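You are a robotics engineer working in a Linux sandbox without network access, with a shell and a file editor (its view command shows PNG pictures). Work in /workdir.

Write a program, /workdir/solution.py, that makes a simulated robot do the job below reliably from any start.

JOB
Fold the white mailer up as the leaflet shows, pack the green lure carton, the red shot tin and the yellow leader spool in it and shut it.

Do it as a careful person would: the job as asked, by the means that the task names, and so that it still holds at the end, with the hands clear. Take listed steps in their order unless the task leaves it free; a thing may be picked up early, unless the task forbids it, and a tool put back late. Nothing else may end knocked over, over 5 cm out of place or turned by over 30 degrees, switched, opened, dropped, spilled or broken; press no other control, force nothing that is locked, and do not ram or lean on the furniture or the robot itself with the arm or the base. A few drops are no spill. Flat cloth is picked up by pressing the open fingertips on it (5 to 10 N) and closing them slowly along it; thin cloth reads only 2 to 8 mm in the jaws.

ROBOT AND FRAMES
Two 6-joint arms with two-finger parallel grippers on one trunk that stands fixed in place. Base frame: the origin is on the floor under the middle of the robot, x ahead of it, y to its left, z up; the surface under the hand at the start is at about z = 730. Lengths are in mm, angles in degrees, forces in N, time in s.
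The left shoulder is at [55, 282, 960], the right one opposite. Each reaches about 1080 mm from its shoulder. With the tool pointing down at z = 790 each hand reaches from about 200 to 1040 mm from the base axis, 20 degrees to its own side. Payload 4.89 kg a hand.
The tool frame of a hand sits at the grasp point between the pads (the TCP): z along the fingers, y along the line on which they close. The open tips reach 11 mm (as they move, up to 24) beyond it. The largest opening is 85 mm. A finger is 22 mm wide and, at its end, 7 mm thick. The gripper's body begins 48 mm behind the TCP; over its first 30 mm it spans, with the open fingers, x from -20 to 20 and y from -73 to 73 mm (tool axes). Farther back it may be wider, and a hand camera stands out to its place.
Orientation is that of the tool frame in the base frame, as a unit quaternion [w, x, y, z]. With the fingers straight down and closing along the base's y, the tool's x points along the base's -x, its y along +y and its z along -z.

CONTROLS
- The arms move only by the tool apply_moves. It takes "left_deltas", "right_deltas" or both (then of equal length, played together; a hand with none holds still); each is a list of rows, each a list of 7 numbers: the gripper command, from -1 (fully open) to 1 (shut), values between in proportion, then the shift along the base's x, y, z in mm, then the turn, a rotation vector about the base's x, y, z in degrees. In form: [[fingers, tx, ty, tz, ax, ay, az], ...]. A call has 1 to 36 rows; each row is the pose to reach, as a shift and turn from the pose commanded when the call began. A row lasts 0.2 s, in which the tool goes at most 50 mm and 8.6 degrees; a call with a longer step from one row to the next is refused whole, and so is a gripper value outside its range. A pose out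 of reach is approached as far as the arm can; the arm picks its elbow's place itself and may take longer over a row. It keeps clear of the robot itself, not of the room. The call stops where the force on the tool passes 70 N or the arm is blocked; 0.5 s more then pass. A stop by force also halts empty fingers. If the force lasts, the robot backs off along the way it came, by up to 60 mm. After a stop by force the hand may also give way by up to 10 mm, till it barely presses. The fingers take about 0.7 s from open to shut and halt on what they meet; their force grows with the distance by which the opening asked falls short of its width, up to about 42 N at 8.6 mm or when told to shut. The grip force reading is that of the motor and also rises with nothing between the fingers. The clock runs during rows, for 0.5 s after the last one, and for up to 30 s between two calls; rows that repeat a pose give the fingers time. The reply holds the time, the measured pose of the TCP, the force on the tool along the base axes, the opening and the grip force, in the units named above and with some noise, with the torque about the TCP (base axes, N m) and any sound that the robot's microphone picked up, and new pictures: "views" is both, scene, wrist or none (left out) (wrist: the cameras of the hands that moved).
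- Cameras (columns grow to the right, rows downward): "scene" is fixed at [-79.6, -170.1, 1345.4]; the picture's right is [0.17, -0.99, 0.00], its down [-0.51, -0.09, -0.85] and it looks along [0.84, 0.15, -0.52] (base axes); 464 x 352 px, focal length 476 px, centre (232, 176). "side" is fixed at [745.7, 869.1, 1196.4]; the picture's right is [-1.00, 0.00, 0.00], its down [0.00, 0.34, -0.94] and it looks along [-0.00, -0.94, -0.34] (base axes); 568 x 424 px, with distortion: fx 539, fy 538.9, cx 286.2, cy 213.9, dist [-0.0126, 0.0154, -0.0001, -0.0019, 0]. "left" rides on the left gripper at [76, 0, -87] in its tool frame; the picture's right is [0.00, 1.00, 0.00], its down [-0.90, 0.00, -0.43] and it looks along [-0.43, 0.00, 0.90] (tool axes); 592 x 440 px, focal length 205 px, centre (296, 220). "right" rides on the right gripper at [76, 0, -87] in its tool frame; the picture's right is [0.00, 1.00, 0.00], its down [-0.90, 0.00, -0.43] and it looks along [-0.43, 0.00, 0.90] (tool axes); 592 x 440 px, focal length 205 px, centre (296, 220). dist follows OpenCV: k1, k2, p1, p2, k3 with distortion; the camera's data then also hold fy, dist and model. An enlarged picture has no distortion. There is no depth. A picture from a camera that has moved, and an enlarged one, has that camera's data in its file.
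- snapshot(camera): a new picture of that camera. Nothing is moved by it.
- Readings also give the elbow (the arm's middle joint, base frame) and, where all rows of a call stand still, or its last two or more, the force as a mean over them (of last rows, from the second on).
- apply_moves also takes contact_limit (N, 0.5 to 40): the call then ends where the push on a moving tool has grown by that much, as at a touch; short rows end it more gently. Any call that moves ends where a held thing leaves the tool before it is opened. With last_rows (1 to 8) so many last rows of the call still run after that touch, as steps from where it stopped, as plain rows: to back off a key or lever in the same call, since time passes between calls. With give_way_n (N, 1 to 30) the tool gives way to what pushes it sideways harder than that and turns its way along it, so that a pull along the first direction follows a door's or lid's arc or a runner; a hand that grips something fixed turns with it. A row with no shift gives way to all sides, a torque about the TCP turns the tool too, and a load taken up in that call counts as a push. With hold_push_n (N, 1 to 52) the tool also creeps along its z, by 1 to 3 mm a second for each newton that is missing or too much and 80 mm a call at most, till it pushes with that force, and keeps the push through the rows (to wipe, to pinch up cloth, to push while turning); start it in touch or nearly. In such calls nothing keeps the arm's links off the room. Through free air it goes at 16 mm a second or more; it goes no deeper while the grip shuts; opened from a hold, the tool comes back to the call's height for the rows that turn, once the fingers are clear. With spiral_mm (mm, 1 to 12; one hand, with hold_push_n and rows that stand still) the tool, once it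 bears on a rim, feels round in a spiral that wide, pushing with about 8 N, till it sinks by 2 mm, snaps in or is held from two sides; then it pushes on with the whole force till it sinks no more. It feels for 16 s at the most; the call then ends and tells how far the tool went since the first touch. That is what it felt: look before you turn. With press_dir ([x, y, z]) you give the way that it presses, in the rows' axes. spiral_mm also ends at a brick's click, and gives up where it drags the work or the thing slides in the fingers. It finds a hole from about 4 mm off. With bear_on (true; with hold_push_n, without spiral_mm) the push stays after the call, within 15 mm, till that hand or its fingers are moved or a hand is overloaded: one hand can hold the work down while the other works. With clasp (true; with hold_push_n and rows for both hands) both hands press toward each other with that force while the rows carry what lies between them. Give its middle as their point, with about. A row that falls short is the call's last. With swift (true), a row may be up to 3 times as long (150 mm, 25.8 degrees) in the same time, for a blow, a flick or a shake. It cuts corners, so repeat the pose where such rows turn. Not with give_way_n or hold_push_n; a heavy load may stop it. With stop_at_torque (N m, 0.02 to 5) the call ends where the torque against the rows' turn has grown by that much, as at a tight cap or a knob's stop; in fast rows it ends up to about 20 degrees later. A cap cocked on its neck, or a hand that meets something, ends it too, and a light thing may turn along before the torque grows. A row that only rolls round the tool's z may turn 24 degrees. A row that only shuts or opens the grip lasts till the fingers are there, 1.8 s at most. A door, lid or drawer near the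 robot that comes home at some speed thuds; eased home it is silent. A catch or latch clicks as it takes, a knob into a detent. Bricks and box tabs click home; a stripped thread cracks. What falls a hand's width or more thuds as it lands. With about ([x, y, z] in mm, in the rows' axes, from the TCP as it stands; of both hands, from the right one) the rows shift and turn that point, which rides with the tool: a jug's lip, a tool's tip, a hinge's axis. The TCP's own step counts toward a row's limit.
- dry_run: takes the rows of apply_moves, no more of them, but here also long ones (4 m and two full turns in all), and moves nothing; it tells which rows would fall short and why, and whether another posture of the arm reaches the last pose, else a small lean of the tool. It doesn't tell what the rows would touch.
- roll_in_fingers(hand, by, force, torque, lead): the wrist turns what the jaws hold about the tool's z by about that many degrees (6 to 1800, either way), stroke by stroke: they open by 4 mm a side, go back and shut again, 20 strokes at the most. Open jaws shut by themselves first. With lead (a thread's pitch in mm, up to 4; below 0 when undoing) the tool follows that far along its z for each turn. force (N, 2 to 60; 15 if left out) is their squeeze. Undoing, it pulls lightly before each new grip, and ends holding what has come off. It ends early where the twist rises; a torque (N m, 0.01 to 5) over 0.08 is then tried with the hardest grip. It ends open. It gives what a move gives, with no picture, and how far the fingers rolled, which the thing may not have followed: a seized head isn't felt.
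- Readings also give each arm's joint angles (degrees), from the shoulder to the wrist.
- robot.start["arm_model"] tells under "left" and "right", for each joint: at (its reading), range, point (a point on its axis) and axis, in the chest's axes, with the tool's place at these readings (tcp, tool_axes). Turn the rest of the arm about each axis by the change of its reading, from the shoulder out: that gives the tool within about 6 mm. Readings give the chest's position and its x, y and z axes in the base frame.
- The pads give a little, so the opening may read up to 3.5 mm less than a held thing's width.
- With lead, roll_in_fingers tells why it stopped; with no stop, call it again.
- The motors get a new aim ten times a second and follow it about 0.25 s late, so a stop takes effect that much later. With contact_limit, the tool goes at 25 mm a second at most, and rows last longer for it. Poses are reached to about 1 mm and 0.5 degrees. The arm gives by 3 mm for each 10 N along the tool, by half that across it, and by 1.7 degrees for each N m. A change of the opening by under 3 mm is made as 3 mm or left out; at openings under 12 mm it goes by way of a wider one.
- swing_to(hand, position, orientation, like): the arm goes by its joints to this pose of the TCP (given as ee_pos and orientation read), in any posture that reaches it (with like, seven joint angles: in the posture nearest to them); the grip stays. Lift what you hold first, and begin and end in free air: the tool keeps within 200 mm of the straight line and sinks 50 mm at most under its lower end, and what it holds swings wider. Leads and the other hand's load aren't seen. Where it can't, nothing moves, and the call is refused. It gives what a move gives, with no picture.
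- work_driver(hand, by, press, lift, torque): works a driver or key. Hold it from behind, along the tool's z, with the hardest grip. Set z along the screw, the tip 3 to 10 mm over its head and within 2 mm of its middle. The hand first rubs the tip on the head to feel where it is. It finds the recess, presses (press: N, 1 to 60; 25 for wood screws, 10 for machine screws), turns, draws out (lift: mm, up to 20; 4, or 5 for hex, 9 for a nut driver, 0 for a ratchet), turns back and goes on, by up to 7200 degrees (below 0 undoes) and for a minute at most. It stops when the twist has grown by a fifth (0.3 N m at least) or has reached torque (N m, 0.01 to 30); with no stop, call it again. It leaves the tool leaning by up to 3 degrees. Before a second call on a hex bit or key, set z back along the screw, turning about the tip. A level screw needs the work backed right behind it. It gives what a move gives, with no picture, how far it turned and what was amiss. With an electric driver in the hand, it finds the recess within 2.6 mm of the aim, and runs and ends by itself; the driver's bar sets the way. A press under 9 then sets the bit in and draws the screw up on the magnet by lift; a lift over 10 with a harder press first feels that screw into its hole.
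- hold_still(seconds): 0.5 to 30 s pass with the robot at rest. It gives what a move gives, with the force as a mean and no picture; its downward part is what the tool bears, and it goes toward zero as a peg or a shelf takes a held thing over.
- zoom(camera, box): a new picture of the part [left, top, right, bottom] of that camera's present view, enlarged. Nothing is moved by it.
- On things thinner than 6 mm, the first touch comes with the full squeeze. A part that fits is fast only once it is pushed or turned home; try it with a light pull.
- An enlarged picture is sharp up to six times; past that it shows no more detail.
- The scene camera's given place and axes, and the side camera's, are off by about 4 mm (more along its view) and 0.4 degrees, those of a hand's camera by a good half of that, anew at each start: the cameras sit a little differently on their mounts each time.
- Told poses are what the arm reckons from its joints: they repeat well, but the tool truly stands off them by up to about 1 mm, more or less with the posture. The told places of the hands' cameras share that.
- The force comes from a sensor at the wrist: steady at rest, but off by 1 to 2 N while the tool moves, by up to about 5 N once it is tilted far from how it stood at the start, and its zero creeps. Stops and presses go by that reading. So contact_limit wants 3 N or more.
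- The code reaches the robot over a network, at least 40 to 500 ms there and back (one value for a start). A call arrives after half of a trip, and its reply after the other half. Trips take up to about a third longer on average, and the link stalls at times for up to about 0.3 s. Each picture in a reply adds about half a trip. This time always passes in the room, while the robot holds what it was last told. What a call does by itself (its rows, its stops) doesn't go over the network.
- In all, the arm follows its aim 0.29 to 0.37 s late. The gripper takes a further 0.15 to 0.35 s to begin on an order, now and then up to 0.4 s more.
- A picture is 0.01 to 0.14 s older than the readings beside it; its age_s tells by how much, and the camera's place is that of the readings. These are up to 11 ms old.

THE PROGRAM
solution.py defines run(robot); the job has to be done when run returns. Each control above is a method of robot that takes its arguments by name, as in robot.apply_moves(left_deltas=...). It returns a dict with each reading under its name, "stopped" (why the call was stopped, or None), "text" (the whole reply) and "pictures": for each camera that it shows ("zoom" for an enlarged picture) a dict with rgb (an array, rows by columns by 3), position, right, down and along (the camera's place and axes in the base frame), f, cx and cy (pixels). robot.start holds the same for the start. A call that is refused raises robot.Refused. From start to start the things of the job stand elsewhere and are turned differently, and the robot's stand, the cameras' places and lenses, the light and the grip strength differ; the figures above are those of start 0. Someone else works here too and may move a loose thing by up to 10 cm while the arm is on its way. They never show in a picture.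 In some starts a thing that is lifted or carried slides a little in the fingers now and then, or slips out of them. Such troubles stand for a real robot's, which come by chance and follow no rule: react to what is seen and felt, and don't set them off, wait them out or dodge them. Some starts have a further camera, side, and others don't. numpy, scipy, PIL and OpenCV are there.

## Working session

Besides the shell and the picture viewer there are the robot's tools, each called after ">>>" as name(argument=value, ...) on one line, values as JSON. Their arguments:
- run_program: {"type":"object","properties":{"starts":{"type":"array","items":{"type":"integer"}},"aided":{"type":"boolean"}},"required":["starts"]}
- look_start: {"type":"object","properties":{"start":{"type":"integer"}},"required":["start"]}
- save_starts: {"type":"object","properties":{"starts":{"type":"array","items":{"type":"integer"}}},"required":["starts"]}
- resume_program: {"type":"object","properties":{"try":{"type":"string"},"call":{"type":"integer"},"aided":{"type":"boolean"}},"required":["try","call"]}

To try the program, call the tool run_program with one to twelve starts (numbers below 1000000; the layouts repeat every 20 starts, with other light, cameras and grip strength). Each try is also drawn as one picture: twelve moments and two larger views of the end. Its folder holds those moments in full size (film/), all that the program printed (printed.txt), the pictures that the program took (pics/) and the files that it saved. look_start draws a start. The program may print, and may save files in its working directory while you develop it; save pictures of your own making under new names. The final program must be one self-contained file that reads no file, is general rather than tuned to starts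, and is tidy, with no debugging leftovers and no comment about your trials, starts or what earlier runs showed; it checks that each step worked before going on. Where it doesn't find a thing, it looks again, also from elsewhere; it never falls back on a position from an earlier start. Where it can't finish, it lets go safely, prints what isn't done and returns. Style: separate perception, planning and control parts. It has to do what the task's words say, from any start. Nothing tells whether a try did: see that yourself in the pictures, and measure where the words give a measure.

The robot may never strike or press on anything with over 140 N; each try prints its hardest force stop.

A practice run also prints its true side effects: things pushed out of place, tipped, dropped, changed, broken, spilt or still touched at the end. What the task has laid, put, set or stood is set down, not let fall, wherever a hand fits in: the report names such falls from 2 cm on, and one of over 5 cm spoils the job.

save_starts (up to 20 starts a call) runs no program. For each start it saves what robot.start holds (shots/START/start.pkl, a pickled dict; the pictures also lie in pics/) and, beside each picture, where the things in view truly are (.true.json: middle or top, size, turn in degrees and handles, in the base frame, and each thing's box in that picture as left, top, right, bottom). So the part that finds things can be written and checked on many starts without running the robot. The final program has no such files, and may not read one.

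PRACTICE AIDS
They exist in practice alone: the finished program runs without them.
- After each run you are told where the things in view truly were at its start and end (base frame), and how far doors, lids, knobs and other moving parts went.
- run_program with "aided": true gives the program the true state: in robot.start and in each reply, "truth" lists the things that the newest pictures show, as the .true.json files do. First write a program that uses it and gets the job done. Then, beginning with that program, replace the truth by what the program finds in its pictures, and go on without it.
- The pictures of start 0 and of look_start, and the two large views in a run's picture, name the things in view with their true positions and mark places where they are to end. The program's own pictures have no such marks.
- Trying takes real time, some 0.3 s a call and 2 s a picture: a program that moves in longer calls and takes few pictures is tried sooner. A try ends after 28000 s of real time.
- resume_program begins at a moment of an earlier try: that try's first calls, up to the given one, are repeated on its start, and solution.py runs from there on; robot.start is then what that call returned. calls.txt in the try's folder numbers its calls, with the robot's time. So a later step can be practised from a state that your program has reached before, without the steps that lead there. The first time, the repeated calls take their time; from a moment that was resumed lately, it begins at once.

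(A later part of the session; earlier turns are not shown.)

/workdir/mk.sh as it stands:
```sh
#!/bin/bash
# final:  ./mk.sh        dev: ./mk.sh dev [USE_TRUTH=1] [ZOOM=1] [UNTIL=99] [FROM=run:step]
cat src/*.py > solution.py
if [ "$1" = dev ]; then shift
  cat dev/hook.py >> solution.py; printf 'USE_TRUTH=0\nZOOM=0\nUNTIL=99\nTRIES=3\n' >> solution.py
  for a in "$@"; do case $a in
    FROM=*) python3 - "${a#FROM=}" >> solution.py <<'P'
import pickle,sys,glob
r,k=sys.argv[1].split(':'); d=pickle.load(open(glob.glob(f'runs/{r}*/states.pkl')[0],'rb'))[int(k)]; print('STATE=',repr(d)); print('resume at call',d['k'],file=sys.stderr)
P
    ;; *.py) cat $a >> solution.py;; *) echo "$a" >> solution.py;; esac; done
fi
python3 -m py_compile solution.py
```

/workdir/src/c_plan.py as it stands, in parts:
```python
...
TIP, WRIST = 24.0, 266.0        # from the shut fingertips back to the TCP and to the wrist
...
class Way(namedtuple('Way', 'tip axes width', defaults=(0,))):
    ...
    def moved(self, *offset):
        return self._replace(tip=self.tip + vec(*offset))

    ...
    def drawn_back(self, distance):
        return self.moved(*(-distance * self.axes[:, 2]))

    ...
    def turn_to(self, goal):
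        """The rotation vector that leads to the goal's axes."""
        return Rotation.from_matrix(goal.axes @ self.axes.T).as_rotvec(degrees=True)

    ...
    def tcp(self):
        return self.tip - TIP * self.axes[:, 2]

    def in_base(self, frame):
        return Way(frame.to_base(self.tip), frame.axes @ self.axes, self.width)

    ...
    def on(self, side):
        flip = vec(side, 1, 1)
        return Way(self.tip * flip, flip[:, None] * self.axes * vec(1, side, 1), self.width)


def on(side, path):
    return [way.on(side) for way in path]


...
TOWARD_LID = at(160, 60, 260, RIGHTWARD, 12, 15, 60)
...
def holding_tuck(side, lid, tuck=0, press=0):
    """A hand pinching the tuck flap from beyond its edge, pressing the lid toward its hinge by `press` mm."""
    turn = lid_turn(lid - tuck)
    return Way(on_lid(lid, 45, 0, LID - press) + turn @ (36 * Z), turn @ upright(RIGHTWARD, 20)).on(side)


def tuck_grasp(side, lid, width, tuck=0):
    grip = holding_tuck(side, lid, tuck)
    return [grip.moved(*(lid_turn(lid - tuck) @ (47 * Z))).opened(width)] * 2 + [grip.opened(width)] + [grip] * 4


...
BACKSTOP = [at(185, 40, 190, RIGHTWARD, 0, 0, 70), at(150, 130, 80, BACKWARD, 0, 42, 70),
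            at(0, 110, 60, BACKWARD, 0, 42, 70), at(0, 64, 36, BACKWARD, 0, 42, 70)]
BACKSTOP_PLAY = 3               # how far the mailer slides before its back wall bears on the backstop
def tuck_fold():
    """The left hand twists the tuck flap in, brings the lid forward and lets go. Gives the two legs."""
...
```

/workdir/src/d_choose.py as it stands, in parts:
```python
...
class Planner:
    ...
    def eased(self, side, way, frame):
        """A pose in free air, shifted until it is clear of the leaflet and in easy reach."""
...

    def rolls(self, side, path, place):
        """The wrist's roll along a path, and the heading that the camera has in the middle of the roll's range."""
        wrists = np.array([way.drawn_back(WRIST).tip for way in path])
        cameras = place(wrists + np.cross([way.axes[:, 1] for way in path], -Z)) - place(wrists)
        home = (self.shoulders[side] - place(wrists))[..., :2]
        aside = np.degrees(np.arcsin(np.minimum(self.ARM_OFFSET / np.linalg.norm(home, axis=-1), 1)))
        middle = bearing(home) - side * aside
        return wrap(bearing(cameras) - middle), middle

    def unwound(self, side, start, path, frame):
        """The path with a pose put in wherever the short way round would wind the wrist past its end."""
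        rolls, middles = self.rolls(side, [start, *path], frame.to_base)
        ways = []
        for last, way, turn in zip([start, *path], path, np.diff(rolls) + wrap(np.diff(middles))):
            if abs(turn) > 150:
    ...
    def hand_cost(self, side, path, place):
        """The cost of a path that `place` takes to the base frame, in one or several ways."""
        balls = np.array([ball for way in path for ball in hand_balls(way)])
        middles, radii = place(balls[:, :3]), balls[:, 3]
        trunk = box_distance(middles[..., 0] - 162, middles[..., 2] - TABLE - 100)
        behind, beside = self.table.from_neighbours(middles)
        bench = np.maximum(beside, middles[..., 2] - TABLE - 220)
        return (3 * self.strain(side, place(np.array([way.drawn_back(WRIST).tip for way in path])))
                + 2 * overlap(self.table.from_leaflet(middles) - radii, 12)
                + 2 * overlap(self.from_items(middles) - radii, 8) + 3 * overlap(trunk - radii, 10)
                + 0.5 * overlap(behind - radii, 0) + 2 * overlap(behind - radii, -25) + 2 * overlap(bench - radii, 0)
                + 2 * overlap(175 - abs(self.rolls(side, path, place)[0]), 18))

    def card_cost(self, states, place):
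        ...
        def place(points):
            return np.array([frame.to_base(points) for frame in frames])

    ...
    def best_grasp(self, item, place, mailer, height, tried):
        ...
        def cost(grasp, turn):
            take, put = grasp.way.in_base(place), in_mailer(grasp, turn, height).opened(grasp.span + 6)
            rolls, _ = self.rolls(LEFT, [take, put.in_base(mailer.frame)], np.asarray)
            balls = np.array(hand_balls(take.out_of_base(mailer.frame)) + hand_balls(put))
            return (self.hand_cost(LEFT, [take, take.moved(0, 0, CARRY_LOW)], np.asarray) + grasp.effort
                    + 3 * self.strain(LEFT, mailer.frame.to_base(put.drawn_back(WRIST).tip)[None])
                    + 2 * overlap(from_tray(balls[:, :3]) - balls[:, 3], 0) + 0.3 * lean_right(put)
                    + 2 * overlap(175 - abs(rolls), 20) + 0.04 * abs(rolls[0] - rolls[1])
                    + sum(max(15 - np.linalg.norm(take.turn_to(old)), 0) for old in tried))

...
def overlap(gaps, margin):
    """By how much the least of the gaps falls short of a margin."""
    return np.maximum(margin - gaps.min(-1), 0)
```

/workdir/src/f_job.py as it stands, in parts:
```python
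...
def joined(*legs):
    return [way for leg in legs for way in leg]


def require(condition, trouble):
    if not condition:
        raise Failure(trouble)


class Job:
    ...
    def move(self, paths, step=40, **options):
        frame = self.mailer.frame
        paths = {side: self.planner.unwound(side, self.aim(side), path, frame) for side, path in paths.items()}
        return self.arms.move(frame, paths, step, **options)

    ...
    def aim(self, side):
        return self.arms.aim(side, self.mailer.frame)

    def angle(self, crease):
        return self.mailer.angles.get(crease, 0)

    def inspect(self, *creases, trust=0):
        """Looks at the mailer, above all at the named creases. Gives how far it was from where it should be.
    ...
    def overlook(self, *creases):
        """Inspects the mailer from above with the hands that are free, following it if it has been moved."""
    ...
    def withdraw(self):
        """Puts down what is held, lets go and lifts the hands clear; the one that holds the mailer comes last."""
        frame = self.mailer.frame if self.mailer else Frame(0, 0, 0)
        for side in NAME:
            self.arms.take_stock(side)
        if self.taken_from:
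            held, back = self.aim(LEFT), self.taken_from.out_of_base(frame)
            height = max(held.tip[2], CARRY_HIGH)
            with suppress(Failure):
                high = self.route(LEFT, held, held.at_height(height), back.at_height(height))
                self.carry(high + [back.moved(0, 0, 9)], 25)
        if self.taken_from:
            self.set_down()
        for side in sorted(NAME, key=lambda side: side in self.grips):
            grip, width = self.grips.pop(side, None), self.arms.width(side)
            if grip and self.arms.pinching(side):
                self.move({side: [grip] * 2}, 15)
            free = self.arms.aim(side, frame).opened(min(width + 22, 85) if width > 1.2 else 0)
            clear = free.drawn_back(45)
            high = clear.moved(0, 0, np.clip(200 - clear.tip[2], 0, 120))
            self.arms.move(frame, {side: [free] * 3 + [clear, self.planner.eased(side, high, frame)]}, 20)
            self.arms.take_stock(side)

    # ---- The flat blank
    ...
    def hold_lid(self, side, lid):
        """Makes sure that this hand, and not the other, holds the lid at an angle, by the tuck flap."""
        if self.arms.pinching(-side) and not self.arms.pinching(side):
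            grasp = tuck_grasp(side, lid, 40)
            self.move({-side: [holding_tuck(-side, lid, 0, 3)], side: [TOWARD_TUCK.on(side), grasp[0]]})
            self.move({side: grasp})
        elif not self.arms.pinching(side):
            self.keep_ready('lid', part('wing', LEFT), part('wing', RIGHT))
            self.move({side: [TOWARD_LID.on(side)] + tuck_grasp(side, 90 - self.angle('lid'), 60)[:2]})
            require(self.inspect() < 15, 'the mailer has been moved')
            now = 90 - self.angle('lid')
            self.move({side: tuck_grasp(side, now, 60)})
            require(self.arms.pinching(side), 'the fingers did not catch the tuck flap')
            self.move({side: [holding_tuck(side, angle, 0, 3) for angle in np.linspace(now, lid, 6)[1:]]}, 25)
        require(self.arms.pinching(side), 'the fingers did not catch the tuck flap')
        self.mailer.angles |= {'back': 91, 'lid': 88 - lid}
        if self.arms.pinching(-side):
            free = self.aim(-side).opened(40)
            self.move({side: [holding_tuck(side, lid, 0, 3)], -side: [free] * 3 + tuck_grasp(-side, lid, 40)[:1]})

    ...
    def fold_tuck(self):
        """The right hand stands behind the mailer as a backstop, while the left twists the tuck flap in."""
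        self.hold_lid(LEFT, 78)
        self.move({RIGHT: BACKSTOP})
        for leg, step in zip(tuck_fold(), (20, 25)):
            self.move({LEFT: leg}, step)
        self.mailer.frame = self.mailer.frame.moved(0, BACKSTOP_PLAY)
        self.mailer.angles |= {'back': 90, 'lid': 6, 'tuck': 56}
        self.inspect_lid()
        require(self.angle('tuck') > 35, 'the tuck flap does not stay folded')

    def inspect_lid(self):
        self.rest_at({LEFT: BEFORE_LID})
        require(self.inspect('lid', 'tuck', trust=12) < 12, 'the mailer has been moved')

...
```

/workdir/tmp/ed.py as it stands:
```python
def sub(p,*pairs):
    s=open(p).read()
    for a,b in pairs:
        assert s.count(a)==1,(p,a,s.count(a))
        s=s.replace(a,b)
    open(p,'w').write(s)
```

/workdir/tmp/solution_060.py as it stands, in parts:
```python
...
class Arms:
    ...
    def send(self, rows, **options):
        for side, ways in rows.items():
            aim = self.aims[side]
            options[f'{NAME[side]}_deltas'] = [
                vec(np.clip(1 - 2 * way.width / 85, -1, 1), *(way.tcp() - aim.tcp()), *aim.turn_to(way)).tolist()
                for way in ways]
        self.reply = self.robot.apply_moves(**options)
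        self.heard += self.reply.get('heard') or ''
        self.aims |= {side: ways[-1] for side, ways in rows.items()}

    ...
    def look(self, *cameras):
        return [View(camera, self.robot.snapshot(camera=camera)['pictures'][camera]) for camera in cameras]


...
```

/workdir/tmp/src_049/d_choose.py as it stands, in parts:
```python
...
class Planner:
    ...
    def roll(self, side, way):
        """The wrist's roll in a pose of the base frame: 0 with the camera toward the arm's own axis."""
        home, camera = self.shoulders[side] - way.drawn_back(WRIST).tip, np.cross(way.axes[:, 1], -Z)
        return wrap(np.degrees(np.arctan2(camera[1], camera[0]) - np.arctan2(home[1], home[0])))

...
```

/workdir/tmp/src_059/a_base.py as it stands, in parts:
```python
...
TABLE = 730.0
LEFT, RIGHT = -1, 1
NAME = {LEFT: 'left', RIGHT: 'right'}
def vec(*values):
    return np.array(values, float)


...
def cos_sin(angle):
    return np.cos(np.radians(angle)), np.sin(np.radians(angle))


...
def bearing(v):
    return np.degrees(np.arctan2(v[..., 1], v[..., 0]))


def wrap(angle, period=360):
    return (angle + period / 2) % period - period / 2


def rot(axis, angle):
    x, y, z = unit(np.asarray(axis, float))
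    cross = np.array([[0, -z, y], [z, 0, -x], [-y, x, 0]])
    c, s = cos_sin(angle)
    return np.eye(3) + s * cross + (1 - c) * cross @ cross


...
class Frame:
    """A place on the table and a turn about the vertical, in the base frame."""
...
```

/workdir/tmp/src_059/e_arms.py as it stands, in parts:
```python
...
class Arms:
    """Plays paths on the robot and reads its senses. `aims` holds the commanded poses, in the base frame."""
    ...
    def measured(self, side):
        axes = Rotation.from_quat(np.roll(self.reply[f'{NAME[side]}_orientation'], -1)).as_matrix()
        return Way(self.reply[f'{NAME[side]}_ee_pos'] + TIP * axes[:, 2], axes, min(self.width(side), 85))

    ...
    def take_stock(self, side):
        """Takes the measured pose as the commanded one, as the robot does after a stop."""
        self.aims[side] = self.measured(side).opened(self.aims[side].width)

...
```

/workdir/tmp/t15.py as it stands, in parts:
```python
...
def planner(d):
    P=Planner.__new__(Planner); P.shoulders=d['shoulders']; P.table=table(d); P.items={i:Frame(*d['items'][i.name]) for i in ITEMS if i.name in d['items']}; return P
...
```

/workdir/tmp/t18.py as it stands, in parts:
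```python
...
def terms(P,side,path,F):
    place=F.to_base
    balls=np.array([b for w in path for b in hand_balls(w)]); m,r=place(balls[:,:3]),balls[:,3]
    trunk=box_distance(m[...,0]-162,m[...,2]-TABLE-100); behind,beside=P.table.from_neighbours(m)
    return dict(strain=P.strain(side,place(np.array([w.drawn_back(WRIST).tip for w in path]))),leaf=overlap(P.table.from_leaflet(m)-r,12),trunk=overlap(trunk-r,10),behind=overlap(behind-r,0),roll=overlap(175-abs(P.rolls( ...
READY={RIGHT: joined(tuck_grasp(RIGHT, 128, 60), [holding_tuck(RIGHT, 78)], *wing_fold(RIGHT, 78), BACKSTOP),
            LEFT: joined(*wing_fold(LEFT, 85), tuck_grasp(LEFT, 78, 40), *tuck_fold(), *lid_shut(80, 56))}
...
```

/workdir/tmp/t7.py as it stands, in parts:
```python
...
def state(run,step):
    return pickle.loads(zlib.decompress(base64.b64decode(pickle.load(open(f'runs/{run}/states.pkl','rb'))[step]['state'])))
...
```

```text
truly, at the end (base frame, mm): white mailer middle [437.0, 99.0, 731.0], turned -145.0 degrees; green lure carton middle [437.0, 100.0, 741.0], turned 36.0 degrees; white mailer inside top [439.0, 95.0, 733.0], turned -145.0 degrees; red shot tin middle [438.0, 100.0, 758.0], turned -145.0 degrees; yellow leader spool middle [435.0, 98.0, 774.0], turned -49.0 degrees; white mailer tuck flap middle [447.0, 83.0, 917.0], turned to 54.3 degrees (shut 90.0, open 0.0); white mailer right lid wing middle [386.0, 31.0, 847.0], turned to 93.1 degrees (shut 90.0, open 0.0); white mailer left lid wing middle [518.0, 123.0, 847.0], turned to 94.1 degrees (shut 90.0, open 0.0); white mailer lid middle [465.0, 58.0, 849.0], turned to 5.7 degrees (shut 90.0, open 0.0); white mailer right wall top middle [363.0, 46.0, 794.0], turned to 91.2 degrees (shut 90.0, open 0.0); white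 mailer left wall top middle [510.0, 151.0, 794.0], turned to 93.5 degrees (shut 90.0, open 0.0); white mailer right back ear middle [381.0, 21.0, 761.0], turned to 89.5 degrees (shut 90.0, open 0.0); white mailer right outer wall middle [360.0, 45.0, 763.0], turned to 89.6 degrees (shut 90.0, open 0.0); white mailer right inner wall middle [366.0, 49.0, 763.0], turned to 88.2 degrees (shut 90.0, open 0.0); white mailer right front ear middle [345.0, 72.0, 762.0], turned to 89.5 degrees (shut 90.0, open 0.0); white mailer left back ear middle [528.0, 125.0, 761.0], turned to 89.5 degrees (shut 90.0, open 0.0)
truly, parts that move: white mailer right lid wing turns from 90 (shut) to 0 (open) degrees: 0 at the start, 0 to 93.4 on the way, 93.1 at the end; white mailer tuck flap turns from 90 (shut) to 0 (open) degrees: -0 at the start, -0 to 103.5 on the way, 54.3 at the end; white mailer lid turns from 90 (shut) to 0 (open) degrees: -0 at the start, -78.1 to 28 on the way, 5.7 at the end; white mailer right back ear turns from 90 (shut) to 0 (open) degrees: 0 at the start, -76.3 to 91.2 on the way, 89.5 at the end; white mailer back wall turns from 90 (shut) to 0 (open) degrees: -0 at the start, -0.1 to 162.5 on the way, 90.8 at the end; white mailer right outer wall turns from 90 (shut) to 0 (open) degrees: -0 at the start, -0 to 90.4 on the way, 89.6 at the end; white mailer right wall top turns from 90 (shut) to 0 (open) degrees: 0 at the start, 0 to 98.8 on the way, 91.2 at the end; white mailer right inner wall turns from 90 (shut) to 0 (open) degrees: 0 at the start, 0 to 108.7 on the way, 88.2 at the end
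Trouble while packing the green lure carton: it slipped from the fingers.
Trouble while packing the red shot tin: it slipped from the fingers.
Trouble while folding the tuck flap: an arm could not follow its path.
Trouble while folding the tuck flap: the fingers did not catch the tuck flap.
Trouble while folding the tuck flap: the fingers did not catch the tuck flap.
Trouble while folding the tuck flap: the fingers did not catch the tuck flap.
Not done: folding the tuck flap, shutting the lid.

start 1019: the program ran to its end; ended at 407 s after 225 calls; force stops 0; side effects: none; picture: runs/061_start1019/film.png
truly, at the start (base frame, mm): white mailer middle [545.0, -108.0, 731.0], turned -129.0 degrees; green lure carton middle [793.0, 98.0, 738.0], turned -3.0 degrees; white mailer inside top [548.0, -110.0, 733.0], turned -129.0 degrees; red shot tin middle [862.0, 244.0, 738.0], turned -48.0 degrees; yellow leader spool middle [756.0, 233.0, 738.0], turned -101.0 degrees; white mailer back wall middle [614.0, -163.0, 731.0], turned to -0.0 degrees (shut 90.0, open 0.0); white mailer right back ear middle [541.0, -252.0, 731.0], turned to 0.0 degrees (shut 90.0, open 0.0); white mailer lid middle [682.0, -217.0, 731.0], turned to -0.0 degrees (shut 90.0, open 0.0); white mailer right lid wing middle [616.0, -299.0, 731.0], turned to 0.0 degrees (shut 90.0, open 0.0); white mailer right outer wall middle [467.0, -205.0, 731.0], turned to -0.0 degrees (shut 90.0, open 0.0); white mailer tuck flap middle [746.0, -268.0, 731.0], turned to -0.0 degrees (shut 90.0, open 0.0); white mailer right wall top middle [445.0, -233.0, 731.0], turned to 0.0 degrees (shut 90.0, open 0.0); white mailer left lid wing middle [748.0, -135.0, 731.0], turned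 to 0.0 degrees (shut 90.0, open 0.0); white mailer left back ear middle [685.0, -72.0, 731.0], turned to 0.0 degrees (shut 90.0, open 0.0); white mailer right inner wall middle [424.0, -259.0, 731.0], turned to 0.0 degrees (shut 90.0, open 0.0); white mailer front wall middle [477.0, -53.0, 731.0], turned to 0.0 degrees (shut 90.0, open 0.0)
truly, at the end (base frame, mm): white mailer middle [515.0, -34.0, 731.0], turned -140.0 degrees; green lure carton middle [521.0, -26.0, 741.0], turned 40.0 degrees; white mailer inside top [518.0, -37.0, 733.0], turned -140.0 degrees; red shot tin middle [517.0, -31.0, 758.0], turned -140.0 degrees; yellow leader spool middle [515.0, -33.0, 774.0], turned -72.0 degrees; white mailer left wall top middle [584.0, 24.0, 794.0], turned to 91.5 degrees (shut 90.0, open 0.0); white mailer right wall top middle [446.0, -92.0, 794.0], turned to 91.3 degrees (shut 90.0, open 0.0); white mailer left front ear middle [563.0, 48.0, 762.0], turned to 89.5 degrees (shut 90.0, open 0.0); white mailer left lid wing middle [577.0, 17.0, 770.0], turned to 94.2 degrees (shut 90.0, open 0.0); white mailer left outer wall middle [587.0, 26.0, 763.0], turned to 89.6 degrees (shut 90.0, open 0.0); white mailer left inner wall middle [581.0, 21.0, 763.0], turned to 87.8 degrees (shut 90.0, open 0.0); white mailer right back ear middle [466.0, -116.0, 761.0], turned to 89.5 degrees (shut 90.0, open 0.0); white mailer right outer wall middle [443.0, -94.0, 763.0], turned to 89.6 degrees (shut 90.0, open 0.0); white mailer right lid wing middle [454.0, -86.0, 770.0], turned to 94.1 degrees (shut 90.0, open 0.0); white mailer right inner wall middle [449.0, -90.0, 763.0], turned to 88.1 degrees (shut 90.0, open 0.0); white mailer left back ear middle [604.0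, 0.0, 761.0], turned to 89.5 degrees (shut 90.0, open 0.0)
truly, parts that move: white mailer back wall turns from 90 (shut) to 0 (open) degrees: -0 at the start, -0 to 162.4 on the way, 91.2 at the end; white mailer right back ear turns from 90 (shut) to 0 (open) degrees: 0 at the start, -75.8 to 92 on the way, 89.5 at the end; white mailer lid turns from 90 (shut) to 0 (open) degrees: -0 at the start, -76.4 to 90.2 on the way, 90.2 at the end; white mailer right lid wing turns from 90 (shut) to 0 (open) degrees: 0 at the start, 0 to 94.4 on the way, 94.1 at the end; white mailer right outer wall turns from 90 (shut) to 0 (open) degrees: -0 at the start, -0 to 90.5 on the way, 89.6 at the end; white mailer tuck flap turns from 90 (shut) to 0 (open) degrees: -0 at the start, -0.1 to 114.6 on the way, 89.4 at the end; white mailer right wall top turns from 90 (shut) to 0 (open) degrees: 0 at the start, 0 to 98.3 on the way, 91.3 at the end; white mailer left lid wing turns from 90 (shut) to 0 (open) degrees: 0 at the start, 0 to 94.4 on the way, 94.2 at the end
Trouble while packing the green lure carton: it slipped from the fingers.
Trouble while packing the red shot tin: it slipped from the fingers.
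Trouble while packing the yellow leader spool: it slipped from the fingers.
The mailer is folded, packed and shut.
```

```bash
cd /workdir
sed -n 225,275p runs/061_start1018/calls.txt | tr '\n' ';' | sed 's/apply_moves/M/g;s/snapshot/S/g'; ls runs/061_start1018/film; ls runs/061_start1018/pics | grep png | tail -22 | tr '\n' ' '
```

```text
225 429.3 s M;226 429.5 s S;227 429.8 s S;228 433.9 s M;229 436.7 s M;230 440.1 s M;231 447.6 s M;232 449.5 s M;233 452.2 s M;234 452.4 s S;235 452.6 s S;236 455.7 s M;237 459.2 s M;238 461.5 s M;239 465.4 s M;240 472.0 s M;241 473.9 s M;242 476.6 s M;243 476.8 s S;244 477.3 s S;245 483.3 s M;246 487.6 s M;247 489.9 s M;248 492.0 s M;249 496.3 s M;250 496.5 s S;251 496.8 s S;252 500.8 s M;253 501.0 s S;254 501.3 s S;255 505.2 s M;256 507.4 s M;257 509.7 s M;258 512.5 s M;259 512.7 s S;260 513.0 s S;261 516.3 s M;262 516.5 s S;263 516.8 s S;264 520.9 s M;265 523.2 s M;266 525.5 s M;267 528.2 s M;268 528.4 s S;269 528.6 s S;270 532.0 s M;271 532.2 s S;272 532.5 s S;273 536.6 s M;274 538.9 s M;275 541.1 s M;00_0s.png
01_27s.png
02_46s.png
03_79s.png
04_104s.png
05_130s.png
06_165s.png
07_216s.png
08_271s.png
09_356s.png
10_448s.png
11_541s.png
260_left.png 261_right.png 263_left.png 264_right.png 266_left.png 267_right.png 275_left.png 276_right.png 285_left.png 286_right.png 292_left.png 293_right.png 296_left.png 297_right.png 302_left.png 303_right.png 305_left.png 306_right.png 312_left.png 313_right.png 315_left.png 316_right.png 
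```

View /workdir/runs/061_start1018/film.png

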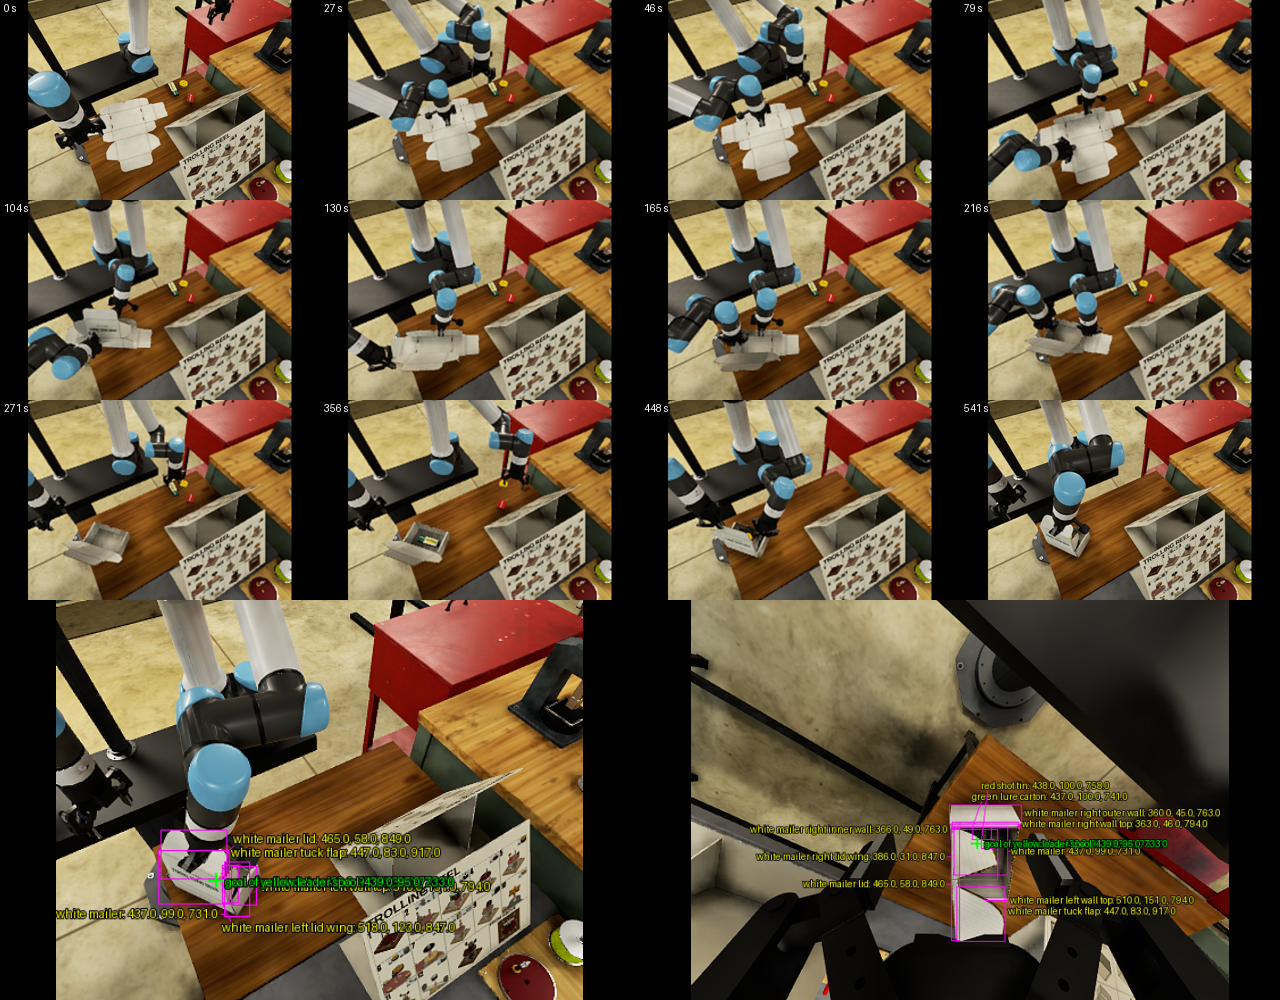

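```bash
cd /workdir; cat > dev/exp1018.py <<'E'

def run(robot):
    s=robot.start; A=Arms(robot); print(s['left_joint angles'],s['right_joint angles'])
    r=A.measured(RIGHT); w=BACKSTOP[-1]
    M=r.axes@w.axes.T; yaw=np.degrees(np.arctan2(M[1,0],M[0,0])); o=r.tip-rot(Z,yaw)@w.tip; F=Frame(o[0],o[1],yaw); print(o,yaw)
    print(A.aim(LEFT,F).tip,holding_tuck(LEFT,78,0,3).tip)
    A.aims={LEFT:holding_tuck(LEFT,78,0,3).in_base(F),RIGHT:w.in_base(F)}
    rows=A.rows({LEFT:[x.in_base(F) for x in tuck_fold()[0]]},20,8); aim=A.aims[LEFT]
    d=[vec(1,*(x.tcp()-aim.tcp()),*aim.turn_to(x)).tolist() for x in rows[LEFT]]
    print(robot.dry_run(left_deltas=d)['text'][:900])
    try: A.move(F,{LEFT:tuck_fold()[0]},20)
    except Failure as e: print(e)
    print(A.reply['text'][:1500])
E
./mk.sh dev dev/exp1018.py
```

```text
(no output)
```

>>> resume_program(try="061_start1018", call=245, aided=true)

```text
start 1018: the program ran to its end; ended at 488 s after 2 calls; force stops 0; side effects: order box flap is still touched; picture: runs/062_start1018/film.png
truly, at the start (base frame, mm): white mailer middle [362.0, 234.0, 731.0], turned -104.0 degrees; green lure carton middle [320.0, 570.0, 738.0], turned 169.0 degrees; white mailer inside top [366.0, 233.0, 733.0], turned -104.0 degrees; red shot tin middle [433.0, 619.0, 738.0], turned -45.0 degrees; yellow leader spool middle [316.0, 650.0, 738.0], turned 95.0 degrees; white mailer right lid wing middle [507.0, 90.0, 731.0], turned to 0.0 degrees (shut 90.0, open 0.0); white mailer tuck flap middle [612.0, 173.0, 731.0], turned to -0.0 degrees (shut 90.0, open 0.0); white mailer lid middle [532.0, 193.0, 731.0], turned to -0.0 degrees (shut 90.0, open 0.0); white mailer right back ear middle [419.0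, 102.0, 731.0], turned to 0.0 degrees (shut 90.0, open 0.0); white mailer back wall middle [448.0, 213.0, 731.0], turned to -0.0 degrees (shut 90.0, open 0.0); white mailer right outer wall middle [332.0, 113.0, 731.0], turned to -0.0 degrees (shut 90.0, open 0.0); white mailer right wall top middle [324.0, 79.0, 731.0], turned to 0.0 degrees (shut 90.0, open 0.0); white mailer right inner wall middle [316.0, 46.0, 731.0], turned to 0.0 degrees (shut 90.0, open 0.0); white mailer left lid wing middle [557.0, 295.0, 731.0], turned to 0.0 degrees (shut 90.0, open 0.0); arbor press ram middle [560.0, 1150.0, 1047.0], slid to 55.6 (shut 0.0, open 56.0); white mailer left back ear middle [474.0, 325.0, 731.0], turned to 0.0 degrees (shut 90.0, open 0.0)
truly, at the end (base frame, mm): white mailer middle [446.0, 94.0, 731.0], turned -139.0 degrees; green lure carton middle [447.0, 95.0, 741.0], turned 42.0 degrees; white mailer inside top [448.0, 91.0, 733.0], turned -139.0 degrees; red shot tin middle [447.0, 96.0, 758.0], turned -140.0 degrees; yellow leader spool middle [444.0, 94.0, 774.0], turned -43.0 degrees; white mailer back wall middle [483.0, 51.0, 763.0], turned to 89.7 degrees (shut 90.0, open 0.0); white mailer tuck flap middle [489.0, 45.0, 901.0], turned to 103.5 degrees (shut 90.0, open 0.0); white mailer left lid wing middle [541.0, 107.0, 854.0], turned to 94.3 degrees (shut 90.0, open 0.0); white mailer lid middle [495.0, 38.0, 846.0], turned to -19.2 degrees (shut 90.0, open 0.0); white mailer right back ear middle [399.0, 11.0, 762.0], turned to 89.5 degrees (shut 90.0, open 0.0); white mailer left back ear middle [534.0, 130.0, 762.0], turned to 89.5 degrees (shut 90.0, open 0.0); white mailer right lid wing middle [420.0, 1.0, 854.0], turned to 93.3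 degrees (shut 90.0, open 0.0); white mailer right inner wall middle [381.0, 37.0, 763.0], turned to 88.2 degrees (shut 90.0, open 0.0); white mailer right wall top middle [378.0, 35.0, 794.0], turned to 91.2 degrees (shut 90.0, open 0.0); white mailer left inner wall middle [511.0, 151.0, 763.0], turned to 85.8 degrees (shut 90.0, open 0.0); white mailer left wall top middle [514.0, 153.0, 794.0], turned to 93.5 degrees (shut 90.0, open 0.0)
truly, parts that move: white mailer right lid wing turns from 90 (shut) to 0 (open) degrees: 0 at the start, 0 to 93.4 on the way, 93.3 at the end; white mailer tuck flap turns from 90 (shut) to 0 (open) degrees: -0 at the start, -0 to 103.5 on the way, 103.5 at the end; white mailer lid turns from 90 (shut) to 0 (open) degrees: -0 at the start, -78.1 to 11 on the way, -19.2 at the end; white mailer right back ear turns from 90 (shut) to 0 (open) degrees: 0 at the start, -76.3 to 91.2 on the way, 89.5 at the end; white mailer back wall turns from 90 (shut) to 0 (open) degrees: -0 at the start, -0.1 to 162.5 on the way, 89.7 at the end; white mailer right outer wall turns from 90 (shut) to 0 (open) degrees: -0 at the start, -0 to 90.4 on the way, 89.6 at the end; white mailer right wall top turns from 90 (shut) to 0 (open) degrees: 0 at the start, 0 to 98.8 on the way, 91.2 at the end; white mailer right inner wall turns from 90 (shut) to 0 (open) degrees: 0 at the start, 0 to 108.7 on the way, 88.2 at the end
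[9.9, 8.1, 0.0, 111.6, 116.0, 66.8, -131.8] [19.4, 39.2, 0.0, 99.3, 120.1, 52.0, -118.3]
[443.4  94.  729.5] -138.64639516063625
[-44.6  29.  206.2] [-45.  29. 204.]
every row is in reach
time_s: 487.8
left_ee_pos: [507.6, 101.1, 904.2]
left_orientation: [0.66, 0.728, 0.151, 0.112]
left_wrist_force: [1.8, 1.3, 8.3]
left_mean force: [1.59, 1.45, 8.85]
left_ft_torque: [0.2, 0.01, 0.08]
left_grip_width: 2.8
left_gripper_force: 26.9
left_joint angles: [-6.4, 50.9, 0.0, 132.1, 250.8, 16.2, -109.3]
left_elbow: [388.0, 450.0, 1228.0]
right_ee_pos: [496.0, 33.9, 783.6]
right_orientation: [-0.146, 0.851, -0.386, -0.325]
right_wrist_force: [0.2, -0.9, 0.5]
right_mean force: [0.17, -1.06, 0.45]
right_ft_torque: [0.09, 0.06, -0.01]
right_grip_width: 70.4
right_gripper_force: 0.1
right_joint angles: [19.4, 39.1, 0.0, 99.5, 120.2, 51.9, -118.2]
right_elbow: [311.0, -324.2, 1290.0]
left joints allow a turn about the tool's z of: [60.0, -280.0]
chest position: [0.0, 0.1, 960.1]
chest axes: [[1.0, 0.0, 0.0001], [0.0, 1.0, 0.0], [-0.0001, 0.0, 1.0]]
```

```bash
cd /workdir; cat > dev/exp1018.py <<'E'

def run(robot):
    s=robot.start; A=Arms(robot)
    r=A.measured(RIGHT); w=BACKSTOP[-1]
    M=r.axes@w.axes.T; yaw=np.degrees(np.arctan2(M[1,0],M[0,0])); o=r.tip-rot(Z,yaw)@w.tip; F=Frame(o[0],o[1],yaw)
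    A.aims={LEFT:holding_tuck(LEFT,78,0,3).in_base(F),RIGHT:w.in_base(F)}
    for leg,step in zip(tuck_fold(),(20,25)):
        try: A.move(F,{LEFT:leg},step)
        except Failure as e: print(e)
        print([l[:400] for l in A.reply['text'].split('\n') if not l.startswith(('right','chest','left_o','left_f','left_g','left_m'))])
E
./mk.sh dev dev/exp1018.py
```

```text
(no output)
```

>>> resume_program(try="061_start1018", call=245, aided=true)

```text
start 1018: the program ran to its end; ended at 490 s after 2 calls; force stops 0; side effects: order box flap is still touched; picture: runs/063_start1018/film.png
truly, at the start (base frame, mm): white mailer middle [362.0, 234.0, 731.0], turned -104.0 degrees; green lure carton middle [320.0, 570.0, 738.0], turned 169.0 degrees; white mailer inside top [366.0, 233.0, 733.0], turned -104.0 degrees; red shot tin middle [433.0, 619.0, 738.0], turned -45.0 degrees; yellow leader spool middle [316.0, 650.0, 738.0], turned 95.0 degrees; white mailer right lid wing middle [507.0, 90.0, 731.0], turned to 0.0 degrees (shut 90.0, open 0.0); white mailer tuck flap middle [612.0, 173.0, 731.0], turned to -0.0 degrees (shut 90.0, open 0.0); white mailer lid middle [532.0, 193.0, 731.0], turned to -0.0 degrees (shut 90.0, open 0.0); white mailer right back ear middle [419.0, 102.0, 731.0], turned to 0.0 degrees (shut 90.0, open 0.0); white mailer back wall middle [448.0, 213.0, 731.0], turned to -0.0 degrees (shut 90.0, open 0.0); white mailer right outer wall middle [332.0, 113.0, 731.0], turned to -0.0 degrees (shut 90.0, open 0.0); white mailer right wall top middle [324.0, 79.0, 731.0], turned to 0.0 degrees (shut 90.0, open 0.0); white mailer right inner wall middle [316.0, 46.0, 731.0], turned to 0.0 degrees (shut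 90.0, open 0.0); white mailer left lid wing middle [557.0, 295.0, 731.0], turned to 0.0 degrees (shut 90.0, open 0.0); arbor press ram middle [560.0, 1150.0, 1047.0], slid to 55.6 (shut 0.0, open 56.0); white mailer left back ear middle [474.0, 325.0, 731.0], turned to 0.0 degrees (shut 90.0, open 0.0)
truly, at the end (base frame, mm): white mailer middle [445.0, 93.0, 731.0], turned -139.0 degrees; green lure carton middle [446.0, 95.0, 741.0], turned 42.0 degrees; yellow leader spool middle [444.0, 93.0, 774.0], turned -43.0 degrees; white mailer back wall middle [483.0, 51.0, 763.0], turned to 90.6 degrees (shut 90.0, open 0.0); white mailer tuck flap middle [429.0, 112.0, 893.0], turned to 56.1 degrees (shut 90.0, open 0.0); white mailer lid middle [465.0, 71.0, 843.0], turned to 28.0 degrees (shut 90.0, open 0.0); white mailer left lid wing middle [512.0, 139.0, 832.0], turned to 94.3 degrees (shut 90.0, open 0.0); white mailer right lid wing middle [391.0, 33.0, 832.0], turned to 93.3 degrees (shut 90.0, open 0.0); white mailer right inner wall middle [381.0, 36.0, 763.0], turned to 88.2 degrees (shut 90.0, open 0.0); white mailer left inner wall middle [510.0, 150.0, 763.0], turned to 85.8 degrees (shut 90.0, open 0.0); white mailer right wall top middle [378.0, 34.0, 794.0], turned to 91.2 degrees (shut 90.0, open 0.0); white mailer left wall top middle [513.0, 153.0, 794.0], turned to 93.5 degrees (shut 90.0, open 0.0); white mailer right outer wall middle [375.0, 31.0, 763.0], turned to 89.6 degrees (shut 90.0, open 0.0); white mailer left outer wall middle [516.0, 155.0, 763.0], turned to 89.6 degrees (shut 90.0, open 0.0); white mailer front wall middle [408.0, 136.0, 763.0], turned to 89.6 degrees (shut 90.0, open 0.0); white mailer right front ear middle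 [357.0, 58.0, 762.0], turned to 89.5 degrees (shut 90.0, open 0.0)
truly, parts that move: white mailer right lid wing turns from 90 (shut) to 0 (open) degrees: 0 at the start, 0 to 93.4 on the way, 93.3 at the end; white mailer tuck flap turns from 90 (shut) to 0 (open) degrees: -0 at the start, -0 to 103.5 on the way, 56.1 at the end; white mailer lid turns from 90 (shut) to 0 (open) degrees: -0 at the start, -19.3 to 28 on the way, 28 at the end; white mailer right back ear turns from 90 (shut) to 0 (open) degrees: 0 at the start, 0 to 0 on the way, 0 at the end; white mailer back wall turns from 90 (shut) to 0 (open) degrees: -0 at the start, -0 to 90.6 on the way, 90.6 at the end; white mailer right outer wall turns from 90 (shut) to 0 (open) degrees: -0 at the start, -0 to 89.6 on the way, 89.6 at the end; white mailer right wall top turns from 90 (shut) to 0 (open) degrees: 0 at the start, 0 to 91.2 on the way, 91.2 at the end; white mailer right inner wall turns from 90 (shut) to 0 (open) degrees: 0 at the start, 0 to 88.2 on the way, 88.2 at the end
['time_s: 487.6', 'left_ee_pos: [508.5, 101.6, 904.2]', 'left_wrist_force: [3.3, 3.2, 9.4]', 'left_joint angles: [-6.4, 50.7, 0.0, 132.2, 250.3, 16.4, -109.7]', 'left_elbow: [388.0, 449.0, 1229.0]', "left joints allow a turn about the tool's z of: [60.0, -280.0]"]
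an arm could not follow its path
['time_s: 490.0', 'left_ee_pos: [447.4, 168.0, 896.3]', 'left_wrist_force: [0.3, 0.5, 5.5]', 'left_joint angles: [-21.1, 38.5, 0.0, 155.6, 197.9, 5.5, -174.2]', 'left_elbow: [309.1, 509.0, 1293.0]', 'left hand out of reach, approached as far as the arm can: row 6 (row 6: joint 6 at its end (1 is at the shoulder); short by 5.0 mm and 0.0 degrees)', "left joints allow a turn about the tool's z of: [0.0, -350.0]"]
```

```bash
cd /workdir; cat > tmp/t24.py <<'E'
exec(open('tmp/t18.py').read().split("if __name__=='x'")[0])
def exact(P,side,path,place):
    wrists=np.array([w.drawn_back(WRIST).tip for w in path]); _,mid=P.rolls(side,path,place)
    n=np.stack([*cos_sin(mid-90),0*mid],-1)
    x,y=(np.sum(n*(place(wrists+[w.axes[:,k] for w in path])-place(wrists)),-1) for k in (0,1))
    return np.degrees(np.arctan2(-x,y)),np.degrees(np.arcsin(np.minimum(np.hypot(x,y),1)))
d=state('059_start78',15); P=planner(d); F=Frame(443.4,94,-138.65)
path=[holding_tuck(LEFT,78,0,3)]+joined(*tuck_fold()); path=path[:7]+path[12:19]
print(*exact(P,LEFT,path,F.to_base),P.rolls(LEFT,path,F.to_base)[0],sep='\n'); print('right',exact(P,RIGHT,BACKSTOP[-1:],F.to_base))
ends={1000:(544,-150,-145),1001:(556,-71,-142),1002:(535,-133,-135),1004:(484,-93,-156),64:(476,-74,-141),84:(464,-67,-135),1005:(580,-167,-133),1006:(465,-41,-148),1012:(504,-115,-147),1013:(600,-38,-145),1019:(515,-34,-140),158:(450,100,-136),78:(449,97,-137),1018:(443,94,-138.6)}
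for k,f in ends.items():
    F=Frame(*f); out=[]
    for s,p in READY.items():
        r,b=exact(P,s,p,F.to_base); out.append(f'{NAME[s]} roll {r.min():.0f}..{r.max():.0f} (old max {abs(P.rolls(s,p,F.to_base)[0]).max():.0f}) bend {b.min():.0f}')
    print(k,*out,sep=' | ')
E
OMP_NUM_THREADS=1 python3 tmp/t24.py
```

```text
[-131.5 -135.4 -140.2 -142.3 -141.2 -134.2 -110.9 -117.9 -132.7 -154.1  172.5  172.5 -158.6 -150. ]
[67.1 60.7 50.4 40.8 31.9 23.5 16.2 14.5 11.7  8.2  5.7  5.7 13.7 23.9]
[-128.7 -132.1 -137.  -140.6 -143.  -144.4 -145.  -147.4 -151.6 -156.6 -160.8 -160.8 -155.6 -149.8]
right (array([118.6]), array([51.7]))
1000 | right roll -79..154 (old max 147) bend 44 | left roll -120..-19 (old max 129) bend 31
1001 | right roll -83..148 (old max 140) bend 43 | left roll -124..-23 (old max 135) bend 25
1002 | right roll -66..158 (old max 152) bend 48 | left roll -109..-10 (old max 118) bend 43
1004 | right roll -112..143 (old max 135) bend 41 | left roll -141..-34 (old max 148) bend 13
64 | right roll -90..151 (old max 143) bend 42 | left roll -120..-19 (old max 132) bend 28
84 | right roll -82..154 (old max 147) bend 43 | left roll -113..-12 (old max 125) bend 36
1005 | right roll -55..161 (old max 155) bend 53 | left roll -106..-7 (old max 113) bend 48
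1006 | right roll -107..143 (old max 135) bend 41 | left roll -136..-29 (old max 146) bend 15
1012 | right roll -91..151 (old max 143) bend 41 | left roll -124..-22 (old max 135) bend 26
1013 | right roll -88..142 (old max 134) bend 42 | left roll -133..-31 (old max 143) bend 17
1019 | right roll -89..147 (old max 139) bend 42 | left roll -125..-23 (old max 138) bend 23
158 | right roll -103..136 (old max 127) bend 41 | left roll -170..-34 (old max 159) bend 6
78 | right roll -104..135 (old max 127) bend 41 | left roll -174..-35 (old max 160) bend 6
1018 | right roll -107..134 (old max 126) bend 41 | left roll -167..173 (old max 161) bend 6
```

```bash
cd /workdir; python3 - <<'E'
exec(open('tmp/ed.py').read())
sub('src/d_choose.py',
('''    def rolls(self, side, path, place):
        """The wrist's roll along a path, and the heading that the camera has in the middle of the roll's range."""
        wrists = np.array([way.drawn_back(WRIST).tip for way in path])
        cameras = place(wrists + np.cross([way.axes[:, 1] for way in path], -Z)) - place(wrists)
        home = (self.shoulders[side] - place(wrists))[..., :2]
        aside = np.degrees(np.arcsin(np.minimum(self.ARM_OFFSET / np.linalg.norm(home, axis=-1), 1)))
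        middle = bearing(home) - side * aside
        return wrap(bearing(cameras) - middle), middle

    def unwound(self, side, start, path, frame):
        """The path with a pose put in wherever the short way round would wind the wrist past its end."""
        rolls, middles = self.rolls(side, [start, *path], frame.to_base)
        ways = []
''','''    def arm_heading(self, side, wrists):
        """The heading of the arm's plane, which the camera of an upright hand has in the middle of its roll's range."""
        home = (self.shoulders[side] - wrists)[..., :2]
        aside = np.degrees(np.arcsin(np.minimum(self.ARM_OFFSET / np.linalg.norm(home, axis=-1), 1)))
        return bearing(home) - side * aside

    def wrist_joints(self, side, path, place):
        """The last two joints along a path: how far the wrist is bent from straight, and its roll."""
        wrists = np.array([way.drawn_back(WRIST).tip for way in path])
        c, s = cos_sin(self.arm_heading(side, place(wrists)))
        axes = (place(wrists + [way.axes[:, k] for way in path]) - place(wrists) for k in (0, 1))
        x, y = (s * axis[..., 0] - c * axis[..., 1] for axis in axes)
        return np.degrees(np.arcsin(np.minimum(np.hypot(x, y), 1))), np.degrees(np.arctan2(-x, y))

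    def unwound(self, side, start, path, frame):
        """The path with a pose put in wherever the short way round would wind the wrist past its end."""
        poses = [way.in_base(frame) for way in (start, *path)]
        middles = self.arm_heading(side, np.array([way.drawn_back(WRIST).tip for way in poses]))
        rolls = wrap(bearing(np.cross([way.axes[:, 1] for way in poses], -Z)) - middles)
        ways = []
'''),
('''        bench = np.maximum(beside, middles[..., 2] - TABLE - 220)
''','''        bench = np.maximum(beside, middles[..., 2] - TABLE - 220)
        bends, rolls = self.wrist_joints(side, path, place)
'''),
('''                + 2 * overlap(175 - abs(self.rolls(side, path, place)[0]), 18))
''','''                + 2 * overlap(175 - abs(rolls), 14) + 3 * overlap(bends, 12))
'''),
('''            rolls, _ = self.rolls(LEFT, [take, put.in_base(mailer.frame)], np.asarray)
''','''            _, rolls = self.wrist_joints(LEFT, [take, put.in_base(mailer.frame)], np.asarray)
'''))
sub('src/f_job.py',
('''            self.arms.move(frame, {side: [free] * 3 + [clear, self.planner.eased(side, high, frame)]}, 20)
            self.arms.take_stock(side)
''','''            for leg in ([free] * 3 + [clear], [self.planner.eased(side, high, frame)]):
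                with suppress(Failure):
                    self.arms.move(frame, {side: leg}, 20)
            self.arms.take_stock(side)
'''),
('''            self.move({side: [TOWARD_LID.on(side)] + tuck_grasp(side, 90 - self.angle('lid'), 60)[:2]})
            require(self.inspect() < 15, 'the mailer has been moved')
            now = 90 - self.angle('lid')
            self.move({side: tuck_grasp(side, now, 60)})
''','''            tuck = self.angle('tuck')
            self.move({side: [TOWARD_LID.on(side)] + tuck_grasp(side, 90 - self.angle('lid'), 60, tuck)[:2]})
            require(self.inspect() < 15, 'the mailer has been moved')
            now = 90 - self.angle('lid')
            self.move({side: tuck_grasp(side, now, 60, tuck)})
'''),
('''        self.hold_lid(LEFT, 78)
        self.move({RIGHT: BACKSTOP})
        for leg, step in zip(tuck_fold(), (20, 25)):
            self.move({LEFT: leg}, step)
        self.mailer.frame = self.mailer.frame.moved(0, BACKSTOP_PLAY)
        self.mailer.angles |= {'back': 90, 'lid': 6, 'tuck': 56}
        self.inspect_lid()
''','''        if 'tuck' in self.mailer.angles:
            self.overlook('lid', 'tuck')
            if self.angle('tuck') > 35:
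                return
        self.hold_lid(LEFT, 78)
        self.move({RIGHT: BACKSTOP})
        self.mailer.angles |= {'back': 90, 'lid': 6, 'tuck': 56}
        for leg, step in zip(tuck_fold(), (20, 25)):
            self.move({LEFT: leg}, step)
        self.mailer.frame = self.mailer.frame.moved(0, BACKSTOP_PLAY)
        self.inspect_lid()
'''))
sub('tmp/t18.py',("roll=overlap(175-abs(P.rolls(side,path,place)[0]),18))","roll=overlap(175-abs(P.wrist_joints(side,path,place)[1]),14),bend=overlap(P.wrist_joints(side,path,place)[0],12))"))
sub('tmp/t19.py',("(strain|leaf|trunk|behind|roll)\\d\\d|card[1-9]\\d|drag","(strain|leaf|trunk|behind|roll)\\d\\d|bend|card[1-9]\\d"))
E
OMP_NUM_THREADS=1 python3 tmp/t19.py
```

```text
049_start0  [ 0  0 -14] [ -6  1 -14] [ -3 -12 -12] [ 3 -13 -8] t0.6
054_start21  [ -4 -30 -7] [ -4 -30 -7] [ -4 -30 -7] [ -4 -36 -10] t0.6
050_start22  [ 10 -14 -9] [ 5 -7 1] [ 5 -7 1] [-24 -43 -2] t0.6
049_start3  [ 0 0 -7] [-24  3  1] [-24  3  1] [-24 -9 -9] t0.6
059_start84  [ 19 -85 -3] [-40 32  1] [ -4 -33  1] [ -69 -106  -0] t0.5
  right [-66. 114.   4.] -> [-40.  32.   1.] card31 r strain3 | l  t0.6
056_start85  [ -1 -12 -4] [ -1 -12 -4] [ -1 -12  5] [132 -19 -1] t0.6
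  ready [132. -18.  -6.] -> [132. -19.  -1.] card0 r behind11 | l strain1 t0.6
054_start46  [ 14 -52 -12] [ 2 -49 -12] [ 49 -59 -12] [ 49 -59 -12] t0.6
050_start27  [ 3 -78 -9] [ -9 -76 -9] [ 32 -83 -9] [ 30 -95 -7] t0.6
050_start28  [ 0 -66 -5] [ -6 -65 -5] [ -6 -65 -5] [ -7 -83 -5] t0.6
050_start29  [ 1 -6 -6] [-22  8 -6] [-22  8 -6] [-23  2 -13] t0.6
050_start30  [ 31 -56 -12] [-19 -2 -8] [ 64 -14 -8] [ 0 -78 -8] t0.7
054_start51  [ 0  0 -20] [ 0  0 -18] [ 32 -17 -0] [ 8 -53 -0] t0.6
057_start72  [-5 -7 -5] [-65 -2  9] [-65 -2  9] [-66  4 -13] t0.6
057_start93  [ 0  0 -11] [ 0  0 -11] [-1 -6 -9] [ 3 -19 -9] t0.6
054_start54  [ 0 -48 -5] [ 0 -48 -5] [ 0 -48 -5] [ 5 -66 -5] t0.6
056_start75  [-12 -50 -1] [-12 -50 -1] [-12 -50 -1] [-13 -62 -1] t0.6
054_start56  [ 25 -17 -18] [-32 39  0] [64 9 0] [-50 -39 -8] t0.6
054_start57  [ -5 -12 -3] [-17  0  3] [-17  0  3] [-22 -6 -10] t0.6
049_start18  [ 58 35 -14] [131 55 -35] [124 118 -30] [138 192 21] [140 90 -47] t0.6
  ready [-36. -96. -68.] -> [140.  90. -47.] card0 r  | l behind20 roll3 bend6 t0.6
054_start59  [ 2 -72 -2] [-22 -72 -2] [-22 -72 -2] [-22 -84 -3] t0.5
050_start38  [ 54 42 -14] [113 59 -35] [111 119 -29] [133 59 -41] [134 97 -45] t0.6
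  ready [-24.  30.  -4.] -> [134.  97. -45.] card0 r behind11 | l behind22 bend6 t0.6
059_start78  [ 58 35 -14] [119 58 -35] [108 116 -29] [136 67 -41] [138 97 -47] t0.6
  ready [-18.  24.  -6.] -> [138.  97. -47.] card0 r behind1 | l behind22 bend6 t0.6
057_start98  [ 58 35 -14] [119 58 -35] [108 116 -29] [124 46 -44] [136 101 -44] t0.6
  ready [-30.  48.   0.] -> [136. 101. -44.] card0 r behind20 | l behind24 bend5 t0.6
059_start158  [ 58 35 -14] [117 52 -36] [103 114 -28] [133 186 23] [134 95 -45] t0.6
  ready [-36. -84. -68.] -> [134.  95. -45.] card0 r behind18 | l strain2 behind28 bend6 t0.6
```

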